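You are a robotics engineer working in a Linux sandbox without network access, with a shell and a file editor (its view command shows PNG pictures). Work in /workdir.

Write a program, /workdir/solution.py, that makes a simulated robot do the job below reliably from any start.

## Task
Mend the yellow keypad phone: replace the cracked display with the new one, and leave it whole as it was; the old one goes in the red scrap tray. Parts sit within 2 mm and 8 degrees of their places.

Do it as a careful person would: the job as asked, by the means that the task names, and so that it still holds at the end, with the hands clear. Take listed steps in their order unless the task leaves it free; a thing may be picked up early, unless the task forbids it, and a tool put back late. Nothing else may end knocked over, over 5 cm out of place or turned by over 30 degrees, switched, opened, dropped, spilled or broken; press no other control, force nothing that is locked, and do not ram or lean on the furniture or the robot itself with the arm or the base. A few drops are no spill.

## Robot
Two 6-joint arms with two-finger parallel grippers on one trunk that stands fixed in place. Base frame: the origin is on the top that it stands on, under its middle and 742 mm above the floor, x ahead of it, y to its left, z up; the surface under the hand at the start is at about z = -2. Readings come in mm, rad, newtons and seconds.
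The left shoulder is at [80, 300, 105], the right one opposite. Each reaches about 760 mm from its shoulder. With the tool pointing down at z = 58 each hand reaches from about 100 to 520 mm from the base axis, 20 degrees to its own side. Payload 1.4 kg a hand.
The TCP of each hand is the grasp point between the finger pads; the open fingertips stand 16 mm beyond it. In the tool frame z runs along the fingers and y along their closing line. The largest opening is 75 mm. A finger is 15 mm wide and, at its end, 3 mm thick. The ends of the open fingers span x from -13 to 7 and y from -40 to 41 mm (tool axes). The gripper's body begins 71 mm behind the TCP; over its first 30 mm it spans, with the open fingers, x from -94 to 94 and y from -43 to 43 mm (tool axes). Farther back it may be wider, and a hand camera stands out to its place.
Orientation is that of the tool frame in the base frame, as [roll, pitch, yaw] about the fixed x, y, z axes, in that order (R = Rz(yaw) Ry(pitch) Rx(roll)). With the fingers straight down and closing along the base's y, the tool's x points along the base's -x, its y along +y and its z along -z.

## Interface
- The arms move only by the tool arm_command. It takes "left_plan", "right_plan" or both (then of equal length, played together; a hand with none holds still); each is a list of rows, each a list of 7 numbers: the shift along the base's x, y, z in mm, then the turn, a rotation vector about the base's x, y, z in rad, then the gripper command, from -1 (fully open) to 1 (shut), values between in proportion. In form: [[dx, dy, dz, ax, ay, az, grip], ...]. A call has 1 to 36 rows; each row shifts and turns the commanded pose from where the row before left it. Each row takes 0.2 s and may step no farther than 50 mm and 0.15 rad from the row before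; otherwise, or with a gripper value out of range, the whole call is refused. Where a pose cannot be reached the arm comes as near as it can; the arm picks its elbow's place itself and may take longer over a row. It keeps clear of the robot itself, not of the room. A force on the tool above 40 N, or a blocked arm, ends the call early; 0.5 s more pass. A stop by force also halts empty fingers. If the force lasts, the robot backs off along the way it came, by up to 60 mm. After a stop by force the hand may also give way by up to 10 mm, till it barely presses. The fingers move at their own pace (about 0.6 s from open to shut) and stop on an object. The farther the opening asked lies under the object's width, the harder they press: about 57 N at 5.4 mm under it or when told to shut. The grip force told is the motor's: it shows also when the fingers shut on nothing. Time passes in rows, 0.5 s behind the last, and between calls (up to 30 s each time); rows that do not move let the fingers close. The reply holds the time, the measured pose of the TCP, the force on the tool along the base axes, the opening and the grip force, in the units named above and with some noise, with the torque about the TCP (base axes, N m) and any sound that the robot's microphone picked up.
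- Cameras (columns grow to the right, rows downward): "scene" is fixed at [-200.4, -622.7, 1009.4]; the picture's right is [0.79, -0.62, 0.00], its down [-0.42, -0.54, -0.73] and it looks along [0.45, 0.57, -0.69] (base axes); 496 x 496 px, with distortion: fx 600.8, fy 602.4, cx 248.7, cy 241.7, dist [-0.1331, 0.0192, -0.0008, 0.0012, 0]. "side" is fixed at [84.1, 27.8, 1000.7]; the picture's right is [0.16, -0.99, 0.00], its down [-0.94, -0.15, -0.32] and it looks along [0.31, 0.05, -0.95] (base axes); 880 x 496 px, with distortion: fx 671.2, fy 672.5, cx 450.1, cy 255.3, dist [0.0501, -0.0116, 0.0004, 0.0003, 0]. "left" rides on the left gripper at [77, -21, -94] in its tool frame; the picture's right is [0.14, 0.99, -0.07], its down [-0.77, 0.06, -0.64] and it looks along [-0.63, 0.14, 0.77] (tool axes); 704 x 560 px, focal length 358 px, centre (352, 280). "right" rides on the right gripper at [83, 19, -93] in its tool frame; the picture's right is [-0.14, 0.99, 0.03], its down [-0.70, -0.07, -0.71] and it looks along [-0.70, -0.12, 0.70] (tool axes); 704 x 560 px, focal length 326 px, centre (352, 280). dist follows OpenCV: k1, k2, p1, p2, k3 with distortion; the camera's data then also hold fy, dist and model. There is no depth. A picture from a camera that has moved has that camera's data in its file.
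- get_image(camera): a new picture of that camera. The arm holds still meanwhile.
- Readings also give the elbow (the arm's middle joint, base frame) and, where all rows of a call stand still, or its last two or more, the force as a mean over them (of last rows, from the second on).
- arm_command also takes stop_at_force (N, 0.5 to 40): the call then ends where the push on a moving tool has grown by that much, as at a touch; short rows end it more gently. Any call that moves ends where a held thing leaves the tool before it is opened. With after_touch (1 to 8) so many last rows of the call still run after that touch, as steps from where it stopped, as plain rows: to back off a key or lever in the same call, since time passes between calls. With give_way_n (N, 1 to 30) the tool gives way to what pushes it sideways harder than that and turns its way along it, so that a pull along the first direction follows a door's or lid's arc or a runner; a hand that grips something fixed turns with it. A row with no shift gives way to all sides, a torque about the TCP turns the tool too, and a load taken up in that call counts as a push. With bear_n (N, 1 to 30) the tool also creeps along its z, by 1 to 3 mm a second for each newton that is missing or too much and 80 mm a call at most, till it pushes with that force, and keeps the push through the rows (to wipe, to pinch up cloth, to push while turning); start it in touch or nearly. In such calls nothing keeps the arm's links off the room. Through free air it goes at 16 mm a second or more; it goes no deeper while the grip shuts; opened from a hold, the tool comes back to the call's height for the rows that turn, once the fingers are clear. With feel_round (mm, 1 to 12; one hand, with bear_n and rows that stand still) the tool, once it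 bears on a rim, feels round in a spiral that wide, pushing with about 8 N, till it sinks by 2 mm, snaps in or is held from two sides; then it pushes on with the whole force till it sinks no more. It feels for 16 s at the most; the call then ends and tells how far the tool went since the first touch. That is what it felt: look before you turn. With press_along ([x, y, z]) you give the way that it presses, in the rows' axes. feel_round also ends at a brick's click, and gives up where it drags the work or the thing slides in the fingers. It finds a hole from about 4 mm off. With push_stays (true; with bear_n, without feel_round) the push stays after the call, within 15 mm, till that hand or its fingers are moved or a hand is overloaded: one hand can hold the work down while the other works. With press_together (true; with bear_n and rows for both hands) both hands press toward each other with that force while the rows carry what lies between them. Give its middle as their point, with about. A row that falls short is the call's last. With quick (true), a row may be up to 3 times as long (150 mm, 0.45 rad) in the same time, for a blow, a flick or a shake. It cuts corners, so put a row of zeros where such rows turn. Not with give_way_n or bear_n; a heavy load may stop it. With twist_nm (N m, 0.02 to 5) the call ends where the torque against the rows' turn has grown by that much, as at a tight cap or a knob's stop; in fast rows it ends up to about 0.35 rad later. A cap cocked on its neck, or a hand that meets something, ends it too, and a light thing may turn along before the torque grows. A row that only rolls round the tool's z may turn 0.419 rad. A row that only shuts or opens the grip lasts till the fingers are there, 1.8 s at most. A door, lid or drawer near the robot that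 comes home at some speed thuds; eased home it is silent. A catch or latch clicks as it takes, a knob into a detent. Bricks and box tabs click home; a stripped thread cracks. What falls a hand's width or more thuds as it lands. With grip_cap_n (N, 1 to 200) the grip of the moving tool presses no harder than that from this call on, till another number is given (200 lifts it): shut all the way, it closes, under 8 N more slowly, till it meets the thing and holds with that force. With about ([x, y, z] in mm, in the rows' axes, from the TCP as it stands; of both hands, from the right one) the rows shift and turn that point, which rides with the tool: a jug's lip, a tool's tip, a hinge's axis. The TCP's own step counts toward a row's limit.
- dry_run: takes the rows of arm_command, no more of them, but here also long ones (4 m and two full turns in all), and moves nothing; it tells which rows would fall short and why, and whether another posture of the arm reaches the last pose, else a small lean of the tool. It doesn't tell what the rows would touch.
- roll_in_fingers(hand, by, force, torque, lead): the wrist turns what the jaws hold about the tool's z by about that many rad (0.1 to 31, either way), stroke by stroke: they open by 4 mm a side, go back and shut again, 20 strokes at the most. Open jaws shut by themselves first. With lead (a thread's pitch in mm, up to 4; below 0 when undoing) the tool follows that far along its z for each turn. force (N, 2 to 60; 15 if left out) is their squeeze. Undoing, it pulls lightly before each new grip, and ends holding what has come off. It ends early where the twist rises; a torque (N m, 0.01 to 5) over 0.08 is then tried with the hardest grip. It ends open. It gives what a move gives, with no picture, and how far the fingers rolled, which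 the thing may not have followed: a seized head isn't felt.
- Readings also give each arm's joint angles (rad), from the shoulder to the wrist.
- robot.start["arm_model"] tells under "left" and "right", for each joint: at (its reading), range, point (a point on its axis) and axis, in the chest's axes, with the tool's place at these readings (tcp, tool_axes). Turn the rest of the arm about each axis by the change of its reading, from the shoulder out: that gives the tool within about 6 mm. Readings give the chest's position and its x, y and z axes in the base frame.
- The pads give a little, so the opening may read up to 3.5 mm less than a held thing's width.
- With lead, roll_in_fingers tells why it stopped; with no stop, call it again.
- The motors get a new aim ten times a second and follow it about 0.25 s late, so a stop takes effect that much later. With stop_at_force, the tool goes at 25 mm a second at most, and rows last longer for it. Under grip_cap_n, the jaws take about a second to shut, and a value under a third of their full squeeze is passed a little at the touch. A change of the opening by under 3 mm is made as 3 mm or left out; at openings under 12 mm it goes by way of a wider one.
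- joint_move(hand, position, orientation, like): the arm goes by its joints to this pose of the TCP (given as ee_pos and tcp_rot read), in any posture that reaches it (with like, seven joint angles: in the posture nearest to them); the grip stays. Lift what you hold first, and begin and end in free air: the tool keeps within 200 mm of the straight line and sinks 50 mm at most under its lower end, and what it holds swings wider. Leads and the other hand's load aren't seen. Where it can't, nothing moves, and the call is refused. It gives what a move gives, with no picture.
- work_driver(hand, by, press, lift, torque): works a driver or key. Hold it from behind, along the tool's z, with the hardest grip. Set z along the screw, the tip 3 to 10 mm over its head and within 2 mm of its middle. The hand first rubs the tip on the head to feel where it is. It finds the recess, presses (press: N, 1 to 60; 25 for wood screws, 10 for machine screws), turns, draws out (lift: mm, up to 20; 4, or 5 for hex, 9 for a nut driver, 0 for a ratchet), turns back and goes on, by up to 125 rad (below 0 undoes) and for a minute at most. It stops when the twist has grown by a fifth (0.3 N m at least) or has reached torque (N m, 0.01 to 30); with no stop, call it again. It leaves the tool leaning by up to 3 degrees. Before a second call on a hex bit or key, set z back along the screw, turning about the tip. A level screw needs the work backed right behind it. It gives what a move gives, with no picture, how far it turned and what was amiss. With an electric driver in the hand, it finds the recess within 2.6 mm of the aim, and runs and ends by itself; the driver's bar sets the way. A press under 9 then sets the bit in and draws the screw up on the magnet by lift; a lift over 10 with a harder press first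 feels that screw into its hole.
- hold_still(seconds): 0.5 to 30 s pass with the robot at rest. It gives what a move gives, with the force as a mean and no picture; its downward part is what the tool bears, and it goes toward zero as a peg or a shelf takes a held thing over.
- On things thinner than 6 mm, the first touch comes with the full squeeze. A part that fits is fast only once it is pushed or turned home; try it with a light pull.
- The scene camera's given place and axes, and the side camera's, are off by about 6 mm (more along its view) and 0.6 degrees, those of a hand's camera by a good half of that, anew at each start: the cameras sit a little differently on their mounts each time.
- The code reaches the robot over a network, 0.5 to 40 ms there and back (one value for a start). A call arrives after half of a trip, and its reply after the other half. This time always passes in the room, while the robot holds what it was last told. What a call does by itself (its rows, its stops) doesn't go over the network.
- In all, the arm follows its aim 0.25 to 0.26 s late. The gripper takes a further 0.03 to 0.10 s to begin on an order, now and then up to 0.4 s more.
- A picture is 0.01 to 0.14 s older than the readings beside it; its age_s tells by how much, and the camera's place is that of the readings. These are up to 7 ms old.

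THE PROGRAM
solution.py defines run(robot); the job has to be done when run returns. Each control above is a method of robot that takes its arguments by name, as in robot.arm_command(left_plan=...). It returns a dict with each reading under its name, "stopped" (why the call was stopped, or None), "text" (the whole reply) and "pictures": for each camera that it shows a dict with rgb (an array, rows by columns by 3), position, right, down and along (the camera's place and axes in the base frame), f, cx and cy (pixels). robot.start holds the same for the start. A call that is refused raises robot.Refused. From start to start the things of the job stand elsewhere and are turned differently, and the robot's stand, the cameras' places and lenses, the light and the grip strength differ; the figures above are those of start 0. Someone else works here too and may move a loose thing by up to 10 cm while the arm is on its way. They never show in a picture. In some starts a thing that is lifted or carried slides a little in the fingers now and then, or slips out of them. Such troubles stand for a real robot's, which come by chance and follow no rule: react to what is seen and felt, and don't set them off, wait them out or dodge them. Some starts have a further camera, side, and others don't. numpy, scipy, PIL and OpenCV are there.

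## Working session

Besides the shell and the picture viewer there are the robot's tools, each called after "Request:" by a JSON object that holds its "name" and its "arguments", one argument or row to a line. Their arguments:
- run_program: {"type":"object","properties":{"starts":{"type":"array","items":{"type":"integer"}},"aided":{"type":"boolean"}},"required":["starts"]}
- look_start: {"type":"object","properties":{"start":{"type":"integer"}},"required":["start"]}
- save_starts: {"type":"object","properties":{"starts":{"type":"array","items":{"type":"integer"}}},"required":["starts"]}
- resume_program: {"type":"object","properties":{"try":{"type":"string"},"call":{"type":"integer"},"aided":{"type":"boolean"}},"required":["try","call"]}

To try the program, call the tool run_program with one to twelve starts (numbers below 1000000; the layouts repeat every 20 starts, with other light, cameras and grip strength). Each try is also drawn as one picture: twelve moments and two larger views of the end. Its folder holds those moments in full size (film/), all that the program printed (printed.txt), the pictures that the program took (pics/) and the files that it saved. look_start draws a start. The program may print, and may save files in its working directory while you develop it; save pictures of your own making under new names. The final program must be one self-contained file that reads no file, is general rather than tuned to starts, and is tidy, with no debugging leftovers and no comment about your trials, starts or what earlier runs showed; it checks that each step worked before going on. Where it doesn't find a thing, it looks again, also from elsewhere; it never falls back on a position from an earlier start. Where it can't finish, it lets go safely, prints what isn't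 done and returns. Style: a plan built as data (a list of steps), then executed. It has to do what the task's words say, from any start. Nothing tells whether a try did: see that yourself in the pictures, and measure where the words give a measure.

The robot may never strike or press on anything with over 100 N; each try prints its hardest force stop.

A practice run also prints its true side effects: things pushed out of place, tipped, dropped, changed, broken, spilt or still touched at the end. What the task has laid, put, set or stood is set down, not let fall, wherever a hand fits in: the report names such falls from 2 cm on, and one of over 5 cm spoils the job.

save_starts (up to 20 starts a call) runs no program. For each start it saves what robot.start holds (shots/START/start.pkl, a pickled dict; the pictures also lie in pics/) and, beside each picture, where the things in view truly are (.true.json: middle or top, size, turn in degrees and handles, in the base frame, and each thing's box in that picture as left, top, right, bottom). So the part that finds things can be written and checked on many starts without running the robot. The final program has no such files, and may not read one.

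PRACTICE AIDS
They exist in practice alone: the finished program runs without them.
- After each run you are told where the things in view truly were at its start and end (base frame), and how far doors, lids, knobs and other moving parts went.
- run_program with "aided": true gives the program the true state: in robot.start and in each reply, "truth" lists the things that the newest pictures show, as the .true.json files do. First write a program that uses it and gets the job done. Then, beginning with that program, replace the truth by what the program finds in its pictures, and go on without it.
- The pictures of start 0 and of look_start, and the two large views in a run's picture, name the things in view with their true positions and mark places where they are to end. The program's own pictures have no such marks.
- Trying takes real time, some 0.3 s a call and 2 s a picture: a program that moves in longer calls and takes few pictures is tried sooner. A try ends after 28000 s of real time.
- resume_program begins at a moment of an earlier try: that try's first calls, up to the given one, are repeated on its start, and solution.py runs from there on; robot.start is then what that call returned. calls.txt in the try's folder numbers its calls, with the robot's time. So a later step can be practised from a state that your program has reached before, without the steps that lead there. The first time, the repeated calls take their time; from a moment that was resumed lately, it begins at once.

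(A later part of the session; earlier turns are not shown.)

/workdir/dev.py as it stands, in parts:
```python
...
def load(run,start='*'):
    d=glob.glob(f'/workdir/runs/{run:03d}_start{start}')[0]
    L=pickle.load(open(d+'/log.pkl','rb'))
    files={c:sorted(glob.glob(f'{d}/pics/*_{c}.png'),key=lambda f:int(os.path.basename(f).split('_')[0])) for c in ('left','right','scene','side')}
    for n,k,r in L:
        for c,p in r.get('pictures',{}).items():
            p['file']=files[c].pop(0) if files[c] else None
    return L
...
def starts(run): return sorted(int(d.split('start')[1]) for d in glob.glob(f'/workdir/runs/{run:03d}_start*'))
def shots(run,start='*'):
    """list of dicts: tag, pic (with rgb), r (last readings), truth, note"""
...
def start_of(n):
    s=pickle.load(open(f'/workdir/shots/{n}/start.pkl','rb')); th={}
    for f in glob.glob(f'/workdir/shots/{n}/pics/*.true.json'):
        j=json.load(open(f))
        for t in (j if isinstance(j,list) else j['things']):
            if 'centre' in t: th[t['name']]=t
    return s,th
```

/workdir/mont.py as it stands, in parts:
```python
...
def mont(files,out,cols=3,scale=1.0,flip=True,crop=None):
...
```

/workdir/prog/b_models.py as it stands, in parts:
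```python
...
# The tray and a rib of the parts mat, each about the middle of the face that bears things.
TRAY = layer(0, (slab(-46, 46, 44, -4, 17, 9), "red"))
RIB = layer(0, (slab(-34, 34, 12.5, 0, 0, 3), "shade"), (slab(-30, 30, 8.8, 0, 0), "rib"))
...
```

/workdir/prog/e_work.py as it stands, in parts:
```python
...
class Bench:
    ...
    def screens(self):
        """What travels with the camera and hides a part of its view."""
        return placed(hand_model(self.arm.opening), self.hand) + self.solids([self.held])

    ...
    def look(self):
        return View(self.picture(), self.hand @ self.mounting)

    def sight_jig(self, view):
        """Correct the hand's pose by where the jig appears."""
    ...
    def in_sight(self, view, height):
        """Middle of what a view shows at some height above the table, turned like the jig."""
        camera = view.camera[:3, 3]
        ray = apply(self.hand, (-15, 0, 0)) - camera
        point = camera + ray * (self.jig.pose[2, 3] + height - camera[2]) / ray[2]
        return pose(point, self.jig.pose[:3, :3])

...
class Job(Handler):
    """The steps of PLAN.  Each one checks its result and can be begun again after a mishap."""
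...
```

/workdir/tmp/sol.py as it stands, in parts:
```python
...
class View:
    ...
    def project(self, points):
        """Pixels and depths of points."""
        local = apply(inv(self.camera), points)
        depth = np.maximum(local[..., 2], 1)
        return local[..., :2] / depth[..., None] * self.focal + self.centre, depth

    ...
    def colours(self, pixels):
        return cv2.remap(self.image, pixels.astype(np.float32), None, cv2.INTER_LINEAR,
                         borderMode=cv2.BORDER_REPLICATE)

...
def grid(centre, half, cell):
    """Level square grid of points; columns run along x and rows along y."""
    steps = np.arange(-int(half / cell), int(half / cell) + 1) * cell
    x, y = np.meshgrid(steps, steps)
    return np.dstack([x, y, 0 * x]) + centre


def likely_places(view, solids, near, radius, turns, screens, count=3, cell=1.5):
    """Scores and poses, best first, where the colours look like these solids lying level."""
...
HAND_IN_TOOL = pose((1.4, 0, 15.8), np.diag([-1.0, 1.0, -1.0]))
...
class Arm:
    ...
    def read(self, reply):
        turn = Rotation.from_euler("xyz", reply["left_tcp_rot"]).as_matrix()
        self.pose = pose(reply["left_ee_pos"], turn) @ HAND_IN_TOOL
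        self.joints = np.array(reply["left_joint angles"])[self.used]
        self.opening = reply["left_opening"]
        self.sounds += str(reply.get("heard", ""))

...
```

```bash
cd /workdir && cat prog/e_work.py
```

```text
# ---------------------------------------------------------------- seeing

# Places in the jig's frame from where the bench round it is overlooked.
OUTLOOKS = [(10, 130), (-70, 110), (-150, 40), (-150, -130), (-70, -130), (10, -120)]
ALL_ROUND = np.radians(np.arange(-180, 180, 10))


class Bench:
    """What is known about the things on the bench and the hand's true place among them."""

    def __init__(self, robot):
        self.robot = robot
        self.arm = Arm(robot)
        picture = self.picture()
        camera = pose_from_axes(picture["position"],
                                [picture[axis] for axis in ("right", "down", "along")])
        self.mounting = inv(self.arm.pose) @ camera     # the camera in the hand frame
        self.bias = np.zeros(6)                         # of the arm's readings
        self.parts = {part.name: part for part in phone_parts()}
        self.jig = Thing("phone", JIG, pose=pose())
        self.tray = Thing("scrap tray", TRAY, rests_at=4)
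        self.ribs = []
        self.table = None
        self.held = None
        self.hold = None                                # the held part in the hand frame

    def bias_axes(self, frame):
        """The readings' tilt turns with the arm's base, their roll lies along the fingers."""
        return np.c_[pose(turn=(0, 0, self.arm.bearing(frame)))[:3, :2], frame[:3, 2]]

    def error(self, reading):
        return np.r_[self.bias[:3], self.bias_axes(reading) @ self.bias[3:]]

    @property
    def hand(self):
        return shifted(self.arm.pose, self.error(self.arm.pose))

    def reading(self, hand):
        """What the arm reads when the hand truly has this pose."""
        return shifted(hand, -self.error(shifted(hand, -self.error(hand))))

    def learn_hand(self, hand):
        error = difference(hand, self.arm.pose)
        self.bias = np.r_[error[:3], np.linalg.solve(self.bias_axes(self.arm.pose), error[3:])]

    def rescale(self, factor):
        """Correct the size of the phone, and with it the distance from which it is seen."""
        for thing in [self.jig, *self.parts.values()]:
            thing.scale *= factor
        sight_line = (self.hand @ self.mounting - self.jig.pose)[:3, 3]
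        self.learn_hand(pose((factor - 1) * sight_line) @ self.hand)

    def seat(self, part):
        return self.jig.pose @ pose(np.multiply(part.origin, part.scale))

    def where(self, thing):
        if thing is self.held:
            return self.hand @ self.hold
        return self.seat(thing) if thing.seated else thing.pose

    def phone(self):
        return [self.jig] + [part for part in self.parts.values() if part.seated]

    def solids(self, things, moves=False):
        return [solid for thing in things if thing
                for solid in placed(thing.solids, self.where(thing), moves)]

    def screens(self):
        """What travels with the camera and hides a part of its view."""
        return placed(hand_model(self.arm.opening), self.hand) + self.solids([self.held])

    def scene(self, moving):
        still = [thing for thing in self.phone() + [self.held] if thing not in moving]
        return (self.solids(still) + self.solids(moving, moves=True)
                + placed(hand_model(self.arm.opening), self.hand))

    def picture(self):
        return self.robot.get_image(camera="left")["pictures"]["left"]

    def look(self):
        return View(self.picture(), self.hand @ self.mounting)

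    def sight_jig(self, view):
        """Correct the hand's pose by where the jig appears."""
        hand, sights = self.hand, [(view, self.scene(self.phone()))]
        for reach, needed in ((24, 0.75), (70, 0.55)):
            moved, share = fit(sights, hand, (6, 6, 6, 0.015, 0.015, 0.02), reach)
            if share > needed:
                self.learn_hand(hand @ inv(moved) @ hand)
                view.camera = self.hand @ self.mounting
                return
        raise Mishap("the jig was not recognised")

    def track(self, view, part):
        """Correct the pose of a held or loose part; tells whether it was seen."""
        sights, pivot = [(view, self.scene([part]))], self.where(part)
        if part is self.held:
            spread = (2, 0.4, 1.5, 0.01, 0.05, 0.01)
        else:
            lean = 0.1 if part.fallen else 0.004
            spread = (10, 10, 6, lean, lean, 0.15)
        for reach, needed in ((16, 0.8), (60, 0.62)):
            found, share = fit(sights, pivot, spread, reach)
            if share > needed:
                if part is self.held:
                    self.hold = inv(self.hand) @ found
                part.pose = found if part.fallen else levelled(found)
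                return True
        return False

    def see(self, part=None):
        """Take a picture, and bring the hand's pose and that of the part up to date."""
        view = self.look()
        if distance(self.hand, self.jig.pose) < 65:
            self.sight_jig(view)
        if part and not part.seated and not self.track(view, part):
            raise Mishap(f"the {part.name} is not where it was")

    def in_sight(self, view, height):
        """Middle of what a view shows at some height above the table, turned like the jig."""
        camera = view.camera[:3, 3]
        ray = apply(self.hand, (-15, 0, 0)) - camera
        point = camera + ray * (self.jig.pose[2, 3] + height - camera[2]) / ray[2]
        return pose(point, self.jig.pose[:3, :3])

    def recognise(self, view, solids, heights, lean):
        """Share of outline found and pose of the best match for the solids anywhere in view."""
        results = [(0.0, None)]
        for height in heights:
            near = self.in_sight(view, height)
            for score, guess in likely_places(view, solids, near, 170, ALL_ROUND, self.screens()):
                if score > 0.3:
                    scene = placed(solids, guess, moves=True) + self.screens()
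                    found, share = fit([(view, scene)], guess, (15, 15, 12, lean, lean, 0.2), 40)
                    if tilt(found) < 0.4 and abs(found[2, 3] - near[2, 3]) < 40:
                        results.append((share, found))
        return max(results, key=lambda result: result[0])

    def spot(self, view, thing):
        """Search a whole picture for the tray or a loose part; gives a score if it is found."""
        if thing is self.tray:
            turns = np.radians(np.arange(-45, 45, 9))
            places = likely_places(view, thing.solids, self.in_sight(view, thing.rests_at), 170,
                                   turns, self.screens(), count=1, cell=2.5)
            score, found = places[0] if places else (0.0, None)
        elif thing.fallen:
            score, found = self.recognise(view, thing.solids, (0, 14, 30), 0.1)
        else:
            score, found = self.recognise(view, thing.solids, (6,), 0.004)
        if score < 0.68:
            return 0.0
        thing.pose = found
        return score

    def spot_ribs(self, view, near, radius):
        """Scores and poses of the parts mat's ribs round a place."""
        loose = [part for part in self.parts.values() if part.pose is not None]
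        screens = self.screens() + self.solids(self.phone() + loose)
        turns = np.radians(np.arange(-30, 31, 3))
        places = likely_places(view, RIB, near, radius, turns, screens, count=6, cell=1.2)
        return [place for place in places if place[0] > 0.6]


# ---------------------------------------------------------------- handling

CLOSE = np.array([1.6, 1.6, 2.5, 0.035, 0.035, 0.03])
EXACT = np.array([0.5, 0.5, 1.2, 0.02, 0.02, 0.012])


class Handler(Bench):
    """Taking, carrying, pressing and setting down."""

    def clear_height(self):
        """Height of the hand at which it passes over the phone; loads are carried low."""
        tops = [solid.corners[:, 2].max() for solid in self.solids(self.phone())]
        top = max(*tops, self.jig.pose[2, 3] + 34 * self.jig.scale)
        if not self.held:
            return top + 16
        lowest = self.solids([self.held])[0].corners[:, 2].min()
        return top + 6 + max(0, self.hand[2, 3] - lowest, -self.held.tips) + max(0, self.held.tips)

    def is_roomy(self, hand):
        """Whether the hand and its camera keep away from the robot's own body."""
        camera = hand @ self.mounting
        return (distance(camera, self.arm.base) > 105 and distance(camera, pose()) > 60
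                and distance(hand, self.arm.base) > 150)

    def travel(self, goal):
        self.arm.travel(self.arm.leaned(self.reading(goal)))

    def go(self, goal):
        """Move to a pose, keeping above whatever lies between."""
        if distance(self.hand, goal) > 12:
            height = self.clear_height()
            for corner in (self.hand, goal):
                if corner[2, 3] < height - 2:
                    self.travel(at_height(corner, height))
        self.travel(goal)

    def rise(self, height):
        self.arm.ease(self.arm.leaned(raised(self.arm.pose, height)), pace=4)

    def outlook(self, frame):
        """A place near this one from where to look round."""
        radius = distance(frame, self.arm.base)
        outward = np.r_[(frame - self.arm.base)[:2, 3] / radius, 0]
        frame = pose(outward * (np.clip(radius, 195, 370) - radius)) @ frame
        while not self.is_roomy(frame) or frame[0, 3] < 130:
            frame = pose((10, 0, 0)) @ frame
        return at_height(frame, self.clear_height() if self.held else self.jig.pose[2, 3] + 95)

    def search(self, thing):
        """Look for a thing from round its last place, and then all over the bench."""
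        frames = [self.jig.pose @ pose((x, y, 0)) for x, y in OUTLOOKS]
        if thing.pose is not None:
            last = pose(thing.pose[:3, 3], self.jig.pose[:3, :3])
            frames[:0] = [last @ pose((x, y, 0))
                          for x, y in ((-50, 0), (-60, 60), (-60, -60), (-120, 0))]
        for frame in frames:
            self.go(self.outlook(frame))
            if self.spot(self.look(), thing):
                return
        raise Mishap(f"the {thing.name} was not found")

    def approach(self, thing):
        """Come to stand over the tray or a loose part, wherever it has got to."""
        if thing.pose is None:
            self.search(thing)
        for _ in range(4):
            expected = thing.pose
            short = np.clip(distance(expected, self.arm.base) - 420, 0, 40)
            self.go(at_height(self.facing(levelled(expected)) @ pose((-short, 0, 0)),
                              self.clear_height()))
            view = self.look()
            if not (thing is not self.tray and self.track(view, thing) or self.spot(view, thing)):
                self.search(thing)
            elif distance(thing.pose, expected) < 15:
                return
        raise Mishap(f"the {thing.name} does not stay in sight")

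    def facing(self, frame):
        """The frame, or the same turned end for end where the wrist cannot turn that far."""
        beyond = np.cos(heading(frame) - self.arm.bearing(frame)) < -0.2
        return frame @ pose(turn=(0, 0, np.pi * beyond))

    def align(self, goal, part, tolerance):
        """Bring the hand to goal(), which changes with what is seen; tells whether it got there."""
        for _ in range(7):
            self.arm.settle(self.reading(goal()))
            self.see(part)
            if np.all(np.abs(offset(self.hand, goal())) < tolerance):
                return True
        return False

    def lower(self, goal):
        """Go down toward a pose until something bears the hand, and rest lightly there."""
        goal = self.reading(goal)
        for depth in (3.5, 7, 10.5, 14, 17.5):
            self.arm.ease(raised(goal, -depth), swing=(1.1, 1.0), strokes=4, pace=1.6)
            if self.arm.pose[2, 3] > goal[2, 3] - depth + 2.5:
                self.arm.ease(at_height(goal, self.arm.pose[2, 3] - 1), swing=(1.0, 0.8))
                return
        raise Mishap("nothing was felt under the hand")

    def press(self):
        """Push down harder and harder; tells whether a catch was heard to snap."""
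        rest = self.arm.goal
        for force in range(8, 33, 4):
            if "snap" in self.arm.sounds:
                break
            self.arm.ease(rest, pull=-force)
        self.arm.ease(at_height(rest, self.arm.pose[2, 3]))
        return "snap" in self.arm.sounds

    def span(self, part):
        """Opening at which the fingers pass a part; round a display they stay over the deck."""
        return 2 * part.extent[1] + (7 if part.seated and part.squeeze < 20 else 11)

    def feels(self, part):
        return -3 < self.arm.opening - 2 * part.extent[1] < 1.3

    def holds_well(self, part):
        """Whether the part sits in the fingers so that it can be put into its seat."""
        x, _, z, *turn = offset(inv(self.hold), np.eye(4))
        return abs(x) < 5 and abs(z - part.tips) < part.leeway and norm(turn) < 0.1

    def grip_for(self, part):
        """The hand's pose in the part's frame: upright, or leaning and deeper if it lies far."""
        frame = self.where(part)
        grip = inv(frame) @ self.facing(frame) @ pose((0, 0, part.tips))
        above = self.reading(raised(frame @ grip, 14))
        if part.seated or self.arm.reaches(above):
            return grip
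        return raised(grip, -3) @ inv(above) @ self.arm.leaned(above)

    def take(self, part):
        """Get a part into the fingers and clear of what it lay on."""
        if self.held is not part:
            self.grasp(part)
            self.lift(part)
        self.see(part)

    def grasp(self, part):
        self.arm.grip(self.span(part))
        if not part.seated:
            self.approach(part)
        grip = self.grip_for(part)
        upright = tilt(grip) < 0.01
        clearance = part.extent[2] - grip[2, 3] + (7 if upright else 10)
        self.go(raised(self.where(part) @ grip, clearance + 5))
        if not self.align(lambda: raised(self.where(part) @ grip, clearance), part, CLOSE):
            raise Mishap(f"the hand does not come to rest over the {part.name}")
        tolerance = np.r_[1.2, 1.2, 0.6 * part.leeway if upright else 3, CLOSE[3:]]
        in_place = self.align(lambda: self.where(part) @ grip, part, tolerance)
        if not in_place and (part.seated or part.tips < 0):
            raise Mishap(f"the fingers do not come to rest beside the {part.name}")
        self.arm.grip(0, part.squeeze)
        if not self.feels(part):
            raise Mishap(f"the fingers missed the {part.name}")
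        self.see(part)
        self.hold, self.held = inv(self.hand) @ self.where(part), part
        part.seated = part.fallen = False

    def lift(self, part):
        """Pull straight up, harder and harder, until the part comes away."""
        start = self.arm.pose
        for force in range(0, 31, 3):
            self.arm.ease(raised(start, 8), pull=force)
            if self.arm.pose[2, 3] > start[2, 3] + 5:
                break
        else:
            raise Mishap(f"the {part.name} does not come off")
        self.arm.ease(self.arm.leaned(raised(start, part.entry + 5)), pace=4)
        if not self.feels(part):
            raise Mishap(f"the {part.name} slipped")

    def release(self):
        part = self.held
        part.pose, self.held = self.where(part), None
        self.arm.grip(self.span(part))
        self.rise(part.extent[2] - part.tips + 7)

    def set_down(self, spot):
        """Lower the held part onto a spot, let go, and see that it lies there."""
        part, goal = self.held, spot @ inv(self.hold)
        above = self.reading(raised(goal, 14))
        goal = goal @ inv(above) @ self.arm.leaned(above)
        self.go(raised(goal, 18))
        self.arm.settle(self.reading(raised(goal, 12)))
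        self.lower(goal)
        self.release()
        part.pose = levelled(part.pose)
        self.see(part)

    def effort(self, spot):
        """How far a spot is to carry to, and how awkward for the arm."""
        radius = distance(spot, self.arm.base)
        return distance(spot, self.jig.pose) + 2 * max(radius - 340, 220 - radius, 0)

    def usable(self, hand):
        return self.is_roomy(hand) and self.arm.reaches(self.reading(raised(hand, 25)))

    def board_rib(self):
        """The rib kept for the board, which is too thin to be taken off the table again."""
        ribs = [rib for rib in self.ribs if self.usable(rib.pose)]
        if not ribs:
            raise Mishap("no rib of the parts mat was found in reach")
        return min(ribs, key=lambda rib: self.effort(rib.pose))

    def free_place(self, part):
        """A rib (or None for the bare table) and the spot on it where the held part can lie."""
        board, kept = self.parts["board"], self.board_rib()
        if part is board:
            return kept, kept.pose
        taken = [(other.pose, other.extent) for other in self.parts.values()
                 if other is not part and not other.seated and other.pose is not None]
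        taken.append((kept.pose, board.extent))
        places = [(rib, rib.pose @ pose((x, 0, 0))) for rib in self.ribs for x in part.rib_places]
        places += [(None, self.jig.pose @ pose((x, y, 0)))
                   for x in range(-210, 31, 10) for y in range(-130, 191, 10)]
        places.sort(key=lambda place: self.effort(place[1]) + (90 if place[0] else 0))
        for rib, spot in places:
            room = part.extent[:2] + (9 if rib else 22)
            if (all(np.any(np.abs(offset(frame, spot)[:2]) > room + extent[:2])
                    for frame, extent in taken)
                    and (rib or self.table.is_bare(spot, *room))
                    and self.usable(spot @ inv(self.hold))):
                return rib, spot
        raise Mishap(f"there is no room for the {part.name}")

    def put_aside(self, part):
        """Lay the held part on a free place, after a look that the place is still there."""
        for _ in range(5):
            rib, spot = self.free_place(part)
            beside = spot @ pose((-15, 50 if rib else 0, 0)) @ inv(self.hold)
            self.go(at_height(beside, self.clear_height()))
            view = self.look()
            self.track(view, part)
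            if rib:
                found = self.spot_ribs(view, rib.pose, 25)
                if found:
                    spot, rib.pose = found[0][1] @ inv(rib.pose) @ spot, found[0][1]
                    return self.set_down(spot)
                self.look_round()
            else:
                self.table.update(view, self.screens())
                if self.table.is_bare(spot, *(part.extent[:2] + 12)):
                    return self.set_down(spot)
        raise Mishap(f"no place stays free for the {part.name}")

    def look_round(self, wanted=()):
        """Map the bare table and the mat's ribs, and keep the best sighting of wanted things."""
        ribs, best = [], {thing: (0.0, thing.pose) for thing in wanted}
        for x, y in OUTLOOKS:
            self.go(self.outlook(self.jig.pose @ pose((x, y, 0))))
            view = self.look()
            self.table.update(view, self.screens())
            ribs += self.spot_ribs(view, self.in_sight(view, 11), 130)
            for thing in wanted:
                if best[thing][0] < 0.9 and (score := self.spot(view, thing)) > best[thing][0]:
                    best[thing] = score, thing.pose
                thing.pose = best[thing][1]
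        self.ribs = []
        for _, frame in sorted(ribs, key=lambda rib: -rib[0]):
            if all(distance(frame, rib.pose) > 45 for rib in self.ribs):
                self.ribs.append(Thing("rib", RIB, pose=frame))

    def hover(self, part, lean=pose()):
        """Hold a part just above its seat; one that sits askew is laid down and taken anew."""
        for _ in range(4):
            self.take(part)
            if self.holds_well(part):
                def goal():
                    return raised(self.seat(part) @ lean @ inv(self.hold), part.entry)
                self.go(raised(goal(), 6))
                self.see(part)
                self.arm.settle(self.reading(raised(goal(), 3)))
                if self.align(goal, part, EXACT) and self.holds_well(part):
                    self.arm.sounds = ""
                    return
            self.put_aside(part)
        raise Mishap(f"the {part.name} does not sit well in the fingers")

    def misfit(self, part):
        """Look how far a part is from its seat: sideways, in height and in angle."""
        part.fallen = part is not self.held
        self.see(part)
        error = offset(self.where(part), self.seat(part))
        return np.array([norm(error[:2]), error[2], norm(error[3:])])

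    def require_fit(self, part, sideways, height, angle):
        if np.any(self.misfit(part) > (sideways, height, angle)):
            raise Mishap(f"the {part.name} is not in its seat")

    def recover(self):
        """Take stock after a mishap and get clear of whatever the hand touches."""
        self.arm.goal = self.arm.pose
        self.arm.ease(self.arm.pose)
        part = self.held
        if part and not self.feels(part):
            part.pose, part.fallen, self.held = self.where(part), True, None
        if not self.held and self.arm.opening > 20:
            self.arm.grip(max(self.arm.width, self.arm.opening + 8))
        self.rise(np.clip(self.clear_height() - self.hand[2, 3], 0, 16))


# ---------------------------------------------------------------- the job

class Job(Handler):
    """The steps of PLAN.  Each one checks its result and can be begun again after a mishap."""

    def calibrate(self, _):
        """Find the camera's place on the hand from the fingers' outlines at several openings."""
        self.travel(self.arm.base @ pose((200, -95, 45)))
        sights = []
        for width in (15, 35, 55, FULL_OPENING):
            self.arm.grip(width)
            fingers = placed(hand_model(self.arm.opening), pose(), moves=True)
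            sights.append((View(self.picture(), self.mounting), fingers))
        moved, share = fit(sights, self.mounting, (3, 3, 5, 0.002, 0.002, 0.002), 40)
        if share < 0.45:
            raise Mishap("the fingers were not recognised")
        self.mounting = self.mounting @ inv(moved) @ self.mounting

    def find_phone(self):
        solids = placed(self.solids(self.phone()), inv(self.jig.pose))
        for x, y in ((200, -95), (260, -160), (150, -160), (200, 20), (290, -60), (200, -250)):
            self.travel(self.arm.base @ pose((x, y, 45)))
            share, found = self.recognise(self.look(), solids, (0,), 0.08)
            if share > 0.7:
                self.jig.pose = levelled(found)
                self.learn_hand(self.jig.pose @ inv(found) @ self.hand)
                return
        raise Mishap("the phone was not found")

    def measure(self, _):
        """Find the phone; get its heading from the arm's moves and its size from a touch."""
        self.find_phone()
        seen, read = [], []
        for x, y in ((-40, 0), (-10, 35), (25, 0), (-10, -35)):
            self.travel(self.jig.pose @ pose((x, y, 72)))
            self.see()
            seen.append(offset(self.hand, self.jig.pose)[:2] @ (1, 1j))
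            read.append(self.arm.pose[:2, 3] @ (1, 1j))
        stretch = np.polyfit(seen, read, 1)[0]
        if not 0.8 < abs(stretch) * self.jig.scale < 1.25:
            raise Mishap("what was taken for the phone has the wrong size")
        self.rescale(abs(stretch))
        hand, axes = inv(self.jig.pose) @ self.hand, pose(turn=(0, 0, np.angle(stretch)))
        self.jig.pose = pose((self.arm.pose - axes @ hand)[:3, 3]) @ axes
        self.learn_hand(self.jig.pose @ hand)

        cover = self.parts["cover"]
        top = raised(self.seat(cover), cover.extent[2])
        self.arm.grip(16)
        self.travel(raised(top, 18))
        self.align(lambda: raised(top, 12), None, CLOSE)
        self.lower(top)
        self.see()
        camera_height = (self.hand @ self.mounting - top)[2, 3]
        tips = apply(self.hand, slab(-5.6, 5.6, 9, 0, 0))[:, 2].min() - top[2, 3]
        self.rescale(1 - tips / camera_height)
        self.rise(16)
        self.arm.grip(FULL_OPENING)
        self.table = TableMap(self.look(), self.jig.pose)

    def survey(self, _):
        wanted = [self.tray, self.parts["new display"]]
        self.look_round(wanted)
        for thing in wanted:
            if thing.pose is None:
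                self.search(thing)
        self.board_rib()

    def park(self, part):
        self.take(part)
        self.put_aside(part)

    def scrap(self, part):
        self.take(part)
        self.approach(self.tray)
        self.set_down(self.tray.pose)
        self.travel(at_height(self.hand, self.clear_height()))
        self.spot(self.look(), self.tray)
        if distance(part.pose, self.tray.pose) > 25:
            raise Mishap(f"the {part.name} is not in the tray")

    def lay_in(self, part):
        """Put a display into its shallow pocket: one corner first, which finds the pocket's own."""
        corner = part.extent * (-1, 1, 0)

        def tipped(x, y, z, share):
            turn = share * np.radians([-2.5, -3, 0])
            return pose(corner + (x, y, z), turn) @ pose(-corner)

        self.hover(part, tipped(2.5, -2.5, 0, 1))
        sink = -0.6 - 1.2 * self.arm.give()[1]
        for frame, swing in ((tipped(2.5, -2.5, sink, 1), 1.0), (tipped(-6, 8, sink, 1), 1.0),
                             (tipped(-6, 8, sink, 0), 1.0), (tipped(0, 0, sink, 0), 0.7)):
            self.arm.ease(self.reading(self.seat(part) @ frame @ inv(self.hold)),
                          swing=(1.0, swing), strokes=4, pace=1.6)
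        self.release()
        self.require_fit(part, 0.9, 0.7, 0.022)
        part.seated = True

    def mount(self, part):
        """Lower the board onto its posts, then press the battery's cradle home with the tips."""
        self.hover(part)
        self.lower(self.seat(part) @ inv(self.hold))
        self.require_fit(part, 1.2, 2.4, 0.04)
        self.release()
        self.require_fit(part, 1.2, 2.4, 0.04)
        top = raised(self.seat(part), part.extent[2])
        self.arm.grip(16)
        self.align(lambda: raised(top, 7), None, CLOSE)
        self.lower(top)
        snapped = self.press()
        self.rise(10)
        self.arm.grip(self.span(part))
        self.require_fit(part, 1.2, 1.2 if snapped else 0.4, 0.04)
        part.seated = True

    def snap_on(self, part):
        self.hover(part)
        self.lower(self.seat(part) @ inv(self.hold))
        self.require_fit(part, 1.5, 2.6, 0.1)
        snapped = self.press()
        self.release()
        self.require_fit(part, 1.5, 1.5 if snapped else 0.4, 0.08)
        part.seated = True

    def withdraw(self):
        """Put down what is still held and take the hand away from the work."""
        if self.held:
            try:
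                self.put_aside(self.held)
            except Mishap:
                self.recover()
        if self.held:
            self.lower(raised(self.hand, -12))
            self.release()
        self.go(self.outlook(self.hand @ pose((-40, 0, 0))))


def attempt(job, title, action):
    """Do one step, beginning again after each mishap; tells whether it got done."""
    for count in range(ATTEMPTS):
        try:
            if count:
                job.recover()
            action()
            return True
        except (Mishap, job.robot.Refused) as mishap:
            print(f"{title}: {mishap}")
    return False


def run(robot):
    job = Job(robot)
    steps = list(PLAN)
    while steps:
        verb, name = steps[0]
        if not attempt(job, f"{verb} {name}", lambda: getattr(job, verb)(job.parts.get(name))):
            break
        steps.pop(0)
    attempt(job, "withdraw", job.withdraw)
    if steps:
        print("Not done:", ", ".join(" ".join(step) for step in steps))
    else:
        print("The phone is mended and the cracked display lies in the tray.")
```

```bash
cd /workdir && cat tmp/t1.py && cat dev.py && cat mont.py
```

```text
from dev import *
import time
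exec(''.join(open(f).read() for f in sorted(glob.glob('prog/[a-e]_*.py'))))
np.set_printoptions(precision=2,suppress=True,linewidth=200)
MM=pickle.load(open('tmp/mounts2.pkl','rb'))[1]; JJ=pickle.load(open('tmp/jig3.pkl','rb'))
dg=lambda d:np.r_[d[:3],np.degrees(d[3:])]
class R_:
    def get_image(s,camera): return dict(pictures=dict(left=s.pic))
for st in starts(23):
    S=shots(23,st); T={o['tag']:o for o in S}; rb=R_(); rb.start=S[0]['start']; rb.pic=S[0]['pic']; j=Job(rb); th=start_of(st)[1]
    def at(tag): rb.pic=T[tag]['pic']; j.arm.read(T[tag]['r']); return j.look()
    sights=[(View(T[t]['pic'],j.mounting),placed(hand_model(T[t]['r']['left_opening']),pose(),True)) for t in ('start','open45','open15')]
    moved,share=fit(sights,j.mounting,(3,3,5,.002,.002,.002),40); j.mounting=j.mounting@inv(moved)@j.mounting
    print(st,'mount',round(share,2),dg(difference(inv(j.mounting),MM[st]@HAND_IN_TOOL)))
    t=time.time(); share,found=j.recognise(at('jig0'),j.solids(j.phone()),(0,),.08); print('  jig',round(share,2),found is not None and dg(difference(found,JJ[st][1])),round(time.time()-t,1))
    j.jig.pose=JJ[st][1]
    for x in [j.jig,*j.parts.values()]: x.scale=JJ[st][2]
    j.sight_jig(at('near'))
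    for tag in ('tray0','tray1','jig1','mat0'):
        s=j.spot(at(tag),j.tray); print('  ',tag,round(s,2),s and (j.tray.pose[:2,3]-th['red scrap tray']['centre'][:2]),end='')
    d=j.parts['new display']
    for tag in ('mat0','mat1','tray0'):
        s=j.spot(at(tag),d); print('  ',tag,round(s,2),s and (d.pose[:3,3]-th['new display']['centre']),end='')
    print()
    for tag in ('mat1','tray0'):
        v=at(tag); t=time.time(); r=likely_places(v,RIB,j.in_sight(v,11),130,np.radians(np.arange(-30,31,3)),j.screens()+j.solids(j.phone()),6,1.2)
        print('   ribs',[(round(s,2),*np.round(offset(f,d.pose)[:2]).astype(int).tolist(),round(np.degrees(heading(f)-heading(d.pose)))) for s,f in r[:5 if tag=='mat1' else 1]],round(time.time()-t,1),end='')
    print()
import sys,glob,json,os; sys.path[:0]=['/workdir/src','/workdir']
import numpy as np, pickle, cv2
from plot import *
from mont import mont
np.set_printoptions(precision=3,suppress=True,linewidth=200)
def load(run,start='*'):
    d=glob.glob(f'/workdir/runs/{run:03d}_start{start}')[0]
    L=pickle.load(open(d+'/log.pkl','rb'))
    files={c:sorted(glob.glob(f'{d}/pics/*_{c}.png'),key=lambda f:int(os.path.basename(f).split('_')[0])) for c in ('left','right','scene','side')}
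    for n,k,r in L:
        for c,p in r.get('pictures',{}).items():
            p['file']=files[c].pop(0) if files[c] else None
    return L
def rgb(p): return cv2.imread(p['file'])[:,:,::-1].copy()
def zoom(im,box,s,gamma=1.0,step=20,flip=False):
    """im rgb; box x0,y0,x1,y1; ticks in picture coordinates"""
    x0,y0,x1,y1=box
    c=cv2.resize(im[y0:y1,x0:x1,::-1],None,fx=s,fy=s,interpolation=cv2.INTER_CUBIC)
    c=(255*(c/255.)**gamma).astype(np.uint8)
    for x in range(-(-x0//step)*step,x1,step):
        cv2.putText(c,str(x),(int((x-x0+.5)*s)-12,12),0,.4,(0,0,255))
        for y in range(-(-y0//step)*step,y1,step):
            cv2.drawMarker(c,(int((x-x0+.5)*s),int((y-y0+.5)*s)),(0,0,255),cv2.MARKER_CROSS,5)
    for y in range(-(-y0//step)*step,y1,step): cv2.putText(c,str(y),(0,int((y-y0+.5)*s)+4),0,.4,(0,0,255))
    return c
def draw(view,Es,box=None,s=2,gamma=.75):
    if box is None:
        uv=np.vstack([E['uv'] for E in Es]); box=(max(0,int(uv[:,0].min())-15),max(0,int(uv[:,1].min())-15),min(view.w,int(uv[:,0].max())+15),min(view.h,int(uv[:,1].max())+15))
    x0,y0,x1,y1=box
    c=cv2.resize(view.rgb[y0:y1,x0:x1,::-1],None,fx=s,fy=s,interpolation=cv2.INTER_CUBIC); c=(255*(c/255.)**gamma).astype(np.uint8)
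    for E in Es:
        if 'r' in E: P=E['at']-E['r'][:,None]*E['n']; good=(abs(E['r'])<1)&(E['q']>.3)
        else: P=E['uv']; good=np.ones(len(P),bool)
        for p,g in zip(P,good): cv2.circle(c,tuple(np.round(((p-(x0,y0)+.5)*s-.5)*16).astype(int)),20,(0,255,0) if g else (0,0,255),-1,cv2.LINE_AA,4)
    return c
def starts(run): return sorted(int(d.split('start')[1]) for d in glob.glob(f'/workdir/runs/{run:03d}_start*'))
def shots(run,start='*'):
    """list of dicts: tag, pic (with rgb), r (last readings), truth, note"""
    L=load(run,start); out=[]; r=L[0][2]
    for i,(n,k,x) in enumerate(L):
        if 'left_ee_pos' in x: r=x
        if 'left' in x.get('pictures',{}) and x['pictures']['left']['file']:
            p=x['pictures']['left']; p['rgb']=rgb(p)
            note=L[i+1][1] if i+1<len(L) and L[i+1][0]=='note' else {}
            out.append(dict(tag=note.get('tag','start' if i==0 else ''),pic=p,r=r,truth={t['name']:t for t in x.get('truth',[]) if 'centre' in t},note=note,i=i,start=L[0][2]))
    return out
def start_of(n):
    s=pickle.load(open(f'/workdir/shots/{n}/start.pkl','rb')); th={}
    for f in glob.glob(f'/workdir/shots/{n}/pics/*.true.json'):
        j=json.load(open(f))
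        for t in (j if isinstance(j,list) else j['things']):
            if 'centre' in t: th[t['name']]=t
    return s,th
import cv2, numpy as np, sys
def mont(files,out,cols=3,scale=1.0,flip=True,crop=None):
    ims=[]
    for f in files:
        im=cv2.imread(f) if isinstance(f,str) else f
        if flip: im=im[::-1,::-1].copy()
        if crop: im=im[crop[1]:crop[3],crop[0]:crop[2]].copy()
        if scale!=1: im=cv2.resize(im,None,fx=scale,fy=scale,interpolation=cv2.INTER_AREA if scale<1 else cv2.INTER_CUBIC)
        if isinstance(f,str): cv2.putText(im,f.split('/')[-1][:-4],(5,18),0,0.6,(0,0,255),2)
        ims.append(im)
    h=max(i.shape[0] for i in ims); w=max(i.shape[1] for i in ims)
    ims=[cv2.copyMakeBorder(i,0,h-i.shape[0],0,w-i.shape[1],0) for i in ims]
    while len(ims)%cols: ims.append(np.zeros_like(ims[0]))
    cv2.imwrite(out,np.vstack([np.hstack(ims[j:j+cols]) for j in range(0,len(ims),cols)]))
if __name__=='__main__':
    mont(sys.argv[5:],sys.argv[1],int(sys.argv[2]),float(sys.argv[3]),int(sys.argv[4]))
```

```bash
cd /workdir && cat > tmp/base.py <<'EOF'
from dev import *
import time
exec(''.join(open(f).read() for f in sorted(glob.glob('/workdir/prog/[a-e]_*.py'))))
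np.set_printoptions(precision=2,suppress=True,linewidth=200)
dg=lambda d:np.r_[d[:3],np.degrees(d[3:])]
class R_:
    def get_image(s,camera): return dict(pictures=dict(left=s.pic))
MM=pickle.load(open('/workdir/tmp/mounts2.pkl','rb'))[1]; JJ=pickle.load(open('/workdir/tmp/jig3.pkl','rb'))
def job23(st):
    S=shots(23,st); T={o['tag']:o for o in S}; rb=R_(); rb.start=S[0]['start']; rb.pic=S[0]['pic']; j=Job(rb)
    def at(tag): rb.pic=T[tag]['pic']; j.arm.read(T[tag]['r']); return j.look()
    j.mounting=inv(MM[st]@HAND_IN_TOOL)
    j.jig.pose=JJ[st][1]
    for x in [j.jig,*j.parts.values()]: x.scale=JJ[st][2]
    j.sight_jig(at('near'))
    return j,at,start_of(st)[1]
EOF
cat > tmp/t2.py <<'EOF'
exec(open('tmp/base.py').read())
ims=[]
for st in starts(23):
    j,at,th=job23(st)
    for tag in ('tray0','tray1'):
        v=at(tag); near=j.in_sight(v,4)
        pl=likely_places(v,j.tray.solids,near,170,np.radians(np.arange(-45,45,9)),j.screens(),2,2.5)
        print(st,tag,[(round(s,2),np.round(f[:2,3]-th['red scrap tray']['centre'][:2]).tolist()) for s,f in pl],th['red scrap tray'].get('size'))
        if st in (0,1,3,4): ims.append(np.clip(v.image,0,255).astype(np.uint8)[:,:,::-1].copy())
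mont(ims,'tmp/m.png',4,.4)
EOF
python tmp/t2.py
```

```text
0 tray0 [(0.42, [8.0, 7.0]), (0.32, [-32.0, -8.0])] [100.0, 103.0, 21.0]
0 tray1 [(0.46, [11.0, 5.0]), (0.28, [3.0, -37.0])] [100.0, 103.0, 21.0]
1 tray0 [(0.42, [5.0, 13.0]), (0.35, [7.0, -29.0])] [96.0, 104.0, 20.0]
1 tray1 [(0.42, [2.0, 9.0]), (0.27, [10.0, -34.0])] [96.0, 104.0, 20.0]
3 tray0 [(0.45, [29.0, 2.0]), (0.36, [-14.0, 7.0])] [98.0, 106.0, 22.0]
3 tray1 [(0.4, [6.0, 15.0]), (0.3, [156.0, -105.0])] [98.0, 106.0, 22.0]
4 tray0 [(0.52, [5.0, 4.0]), (0.32, [-38.0, 11.0])] [93.0, 103.0, 21.0]
4 tray1 [(0.5, [5.0, 5.0]), (0.24, [-37.0, 10.0])] [93.0, 103.0, 21.0]
6 tray0 [(0.46, [5.0, 11.0]), (0.27, [-38.0, 9.0])] [92.0, 105.0, 21.0]
6 tray1 [(0.51, [7.0, 10.0]), (0.21, [-35.0, 7.0])] [92.0, 105.0, 21.0]
8 tray0 [(0.42, [11.0, 0.0]), (0.33, [-32.0, -2.0])] [94.0, 108.0, 22.0]
8 tray1 [(0.39, [12.0, -2.0]), (0.3, [-30.0, -5.0])] [94.0, 108.0, 22.0]
9 tray0 [(0.43, [6.0, -2.0]), (0.27, [-36.0, 1.0])] [99.0, 103.0, 22.0]
9 tray1 [(0.44, [7.0, -4.0]), (0.28, [-8.0, 36.0])] [99.0, 103.0, 22.0]
12 tray0 [(0.52, [12.0, 7.0]), (0.34, [-30.0, 15.0])] [94.0, 103.0, 21.0]
12 tray1 [(0.58, [6.0, 7.0]), (0.29, [164.0, -96.0])] [94.0, 103.0, 21.0]
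14 tray0 [(0.44, [6.0, 3.0]), (0.31, [-104.0, -139.0])] [98.0, 102.0, 21.0]
14 tray1 [(0.5, [2.0, 2.0]), (0.25, [174.0, -68.0])] [98.0, 102.0, 21.0]
15 tray0 [(0.44, [15.0, 4.0]), (0.37, [-28.0, 2.0])] [94.0, 110.0, 21.0]
15 tray1 [(0.39, [12.0, -6.0]), (0.36, [140.0, -101.0])] [94.0, 110.0, 21.0]
```

View /workdir/tmp/m.png

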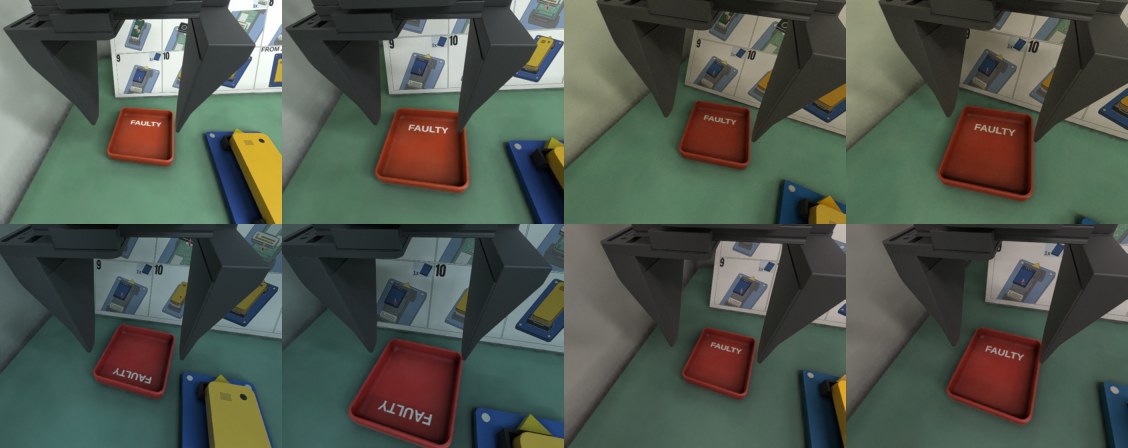

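```bash
cd /workdir && sed -i 's/slab(-46, 46, 44, -4, 17, 9)/slab(-49, 49, 52, -4, 17, 9)/' prog/b_models.py && cat > tmp/t2.py <<'EOF'
exec(open('tmp/base.py').read())
ims=[]
for st in starts(23):
    j,at,th=job23(st)
    for tag in ('tray0','tray1','jig1','mat0'):
        v=at(tag); near=j.in_sight(v,4)
        pl=likely_places(v,j.tray.solids,near,170,np.radians(np.arange(-45,45,9)),j.screens(),1,4)
        print(st,tag,[(round(s,2),np.round(f[:2,3]-th['red scrap tray']['centre'][:2]).tolist()) for s,f in pl],end='')
    print()
    if st in (0,1,3,4,8,9):
        v=at('mat1'); P=grid(j.in_sight(v,11)[:3,3],170,1.2); px=v.project(P)[0]; ims.append(np.clip(v.colours(px)*1.5,0,255).astype(np.uint8)[::-1,:,::-1].copy())
mont(ims,'tmp/m.png',3,1.2,flip=False)
EOF
python tmp/t2.py
```

```text
0 tray0 [(0.8, [1.0, -3.0])]0 tray1 [(0.83, [5.0, -3.0])]0 jig1 [(0.82, [6.0, 5.0])]0 mat0 [(0.3, [-43.0, -132.0])]
1 tray0 [(0.8, [2.0, 2.0])]1 tray1 [(0.81, [4.0, -1.0])]1 jig1 [(0.74, [11.0, 10.0])]1 mat0 [(0.38, [-118.0, -110.0])]
3 tray0 [(0.74, [9.0, 6.0])]3 tray1 [(0.77, [5.0, 5.0])]3 jig1 [(0.78, [8.0, 5.0])]3 mat0 [(0.28, [-68.0, -75.0])]
4 tray0 [(0.76, [2.0, 3.0])]4 tray1 [(0.76, [4.0, 5.0])]4 jig1 [(0.83, [4.0, 9.0])]4 mat0 [(0.35, [-52.0, -129.0])]
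6 tray0 [(0.67, [7.0, 11.0])]6 tray1 [(0.67, [11.0, 7.0])]6 jig1 [(0.66, [12.0, 12.0])]6 mat0 [(0.28, [-61.0, -132.0])]
8 tray0 [(0.75, [4.0, 2.0])]8 tray1 [(0.77, [6.0, 1.0])]8 jig1 [(0.81, [4.0, 8.0])]8 mat0 [(0.34, [-49.0, -145.0])]
9 tray0 [(0.73, [1.0, 5.0])]9 tray1 [(0.75, [3.0, 7.0])]9 jig1 [(0.76, [4.0, 12.0])]9 mat0 [(0.27, [-34.0, -146.0])]
12 tray0 [(0.77, [7.0, 5.0])]12 tray1 [(0.77, [6.0, 8.0])]12 jig1 [(0.79, [12.0, 8.0])]12 mat0 [(0.32, [-91.0, -112.0])]
14 tray0 [(0.77, [5.0, 3.0])]14 tray1 [(0.76, [3.0, 4.0])]14 jig1 [(0.81, [4.0, 4.0])]14 mat0 [(0.27, [-91.0, -101.0])]
15 tray0 [(0.69, [4.0, 5.0])]15 tray1 [(0.69, [4.0, 1.0])]15 jig1 [(0.71, [16.0, 13.0])]15 mat0 [(0.47, [-39.0, -160.0])]
```

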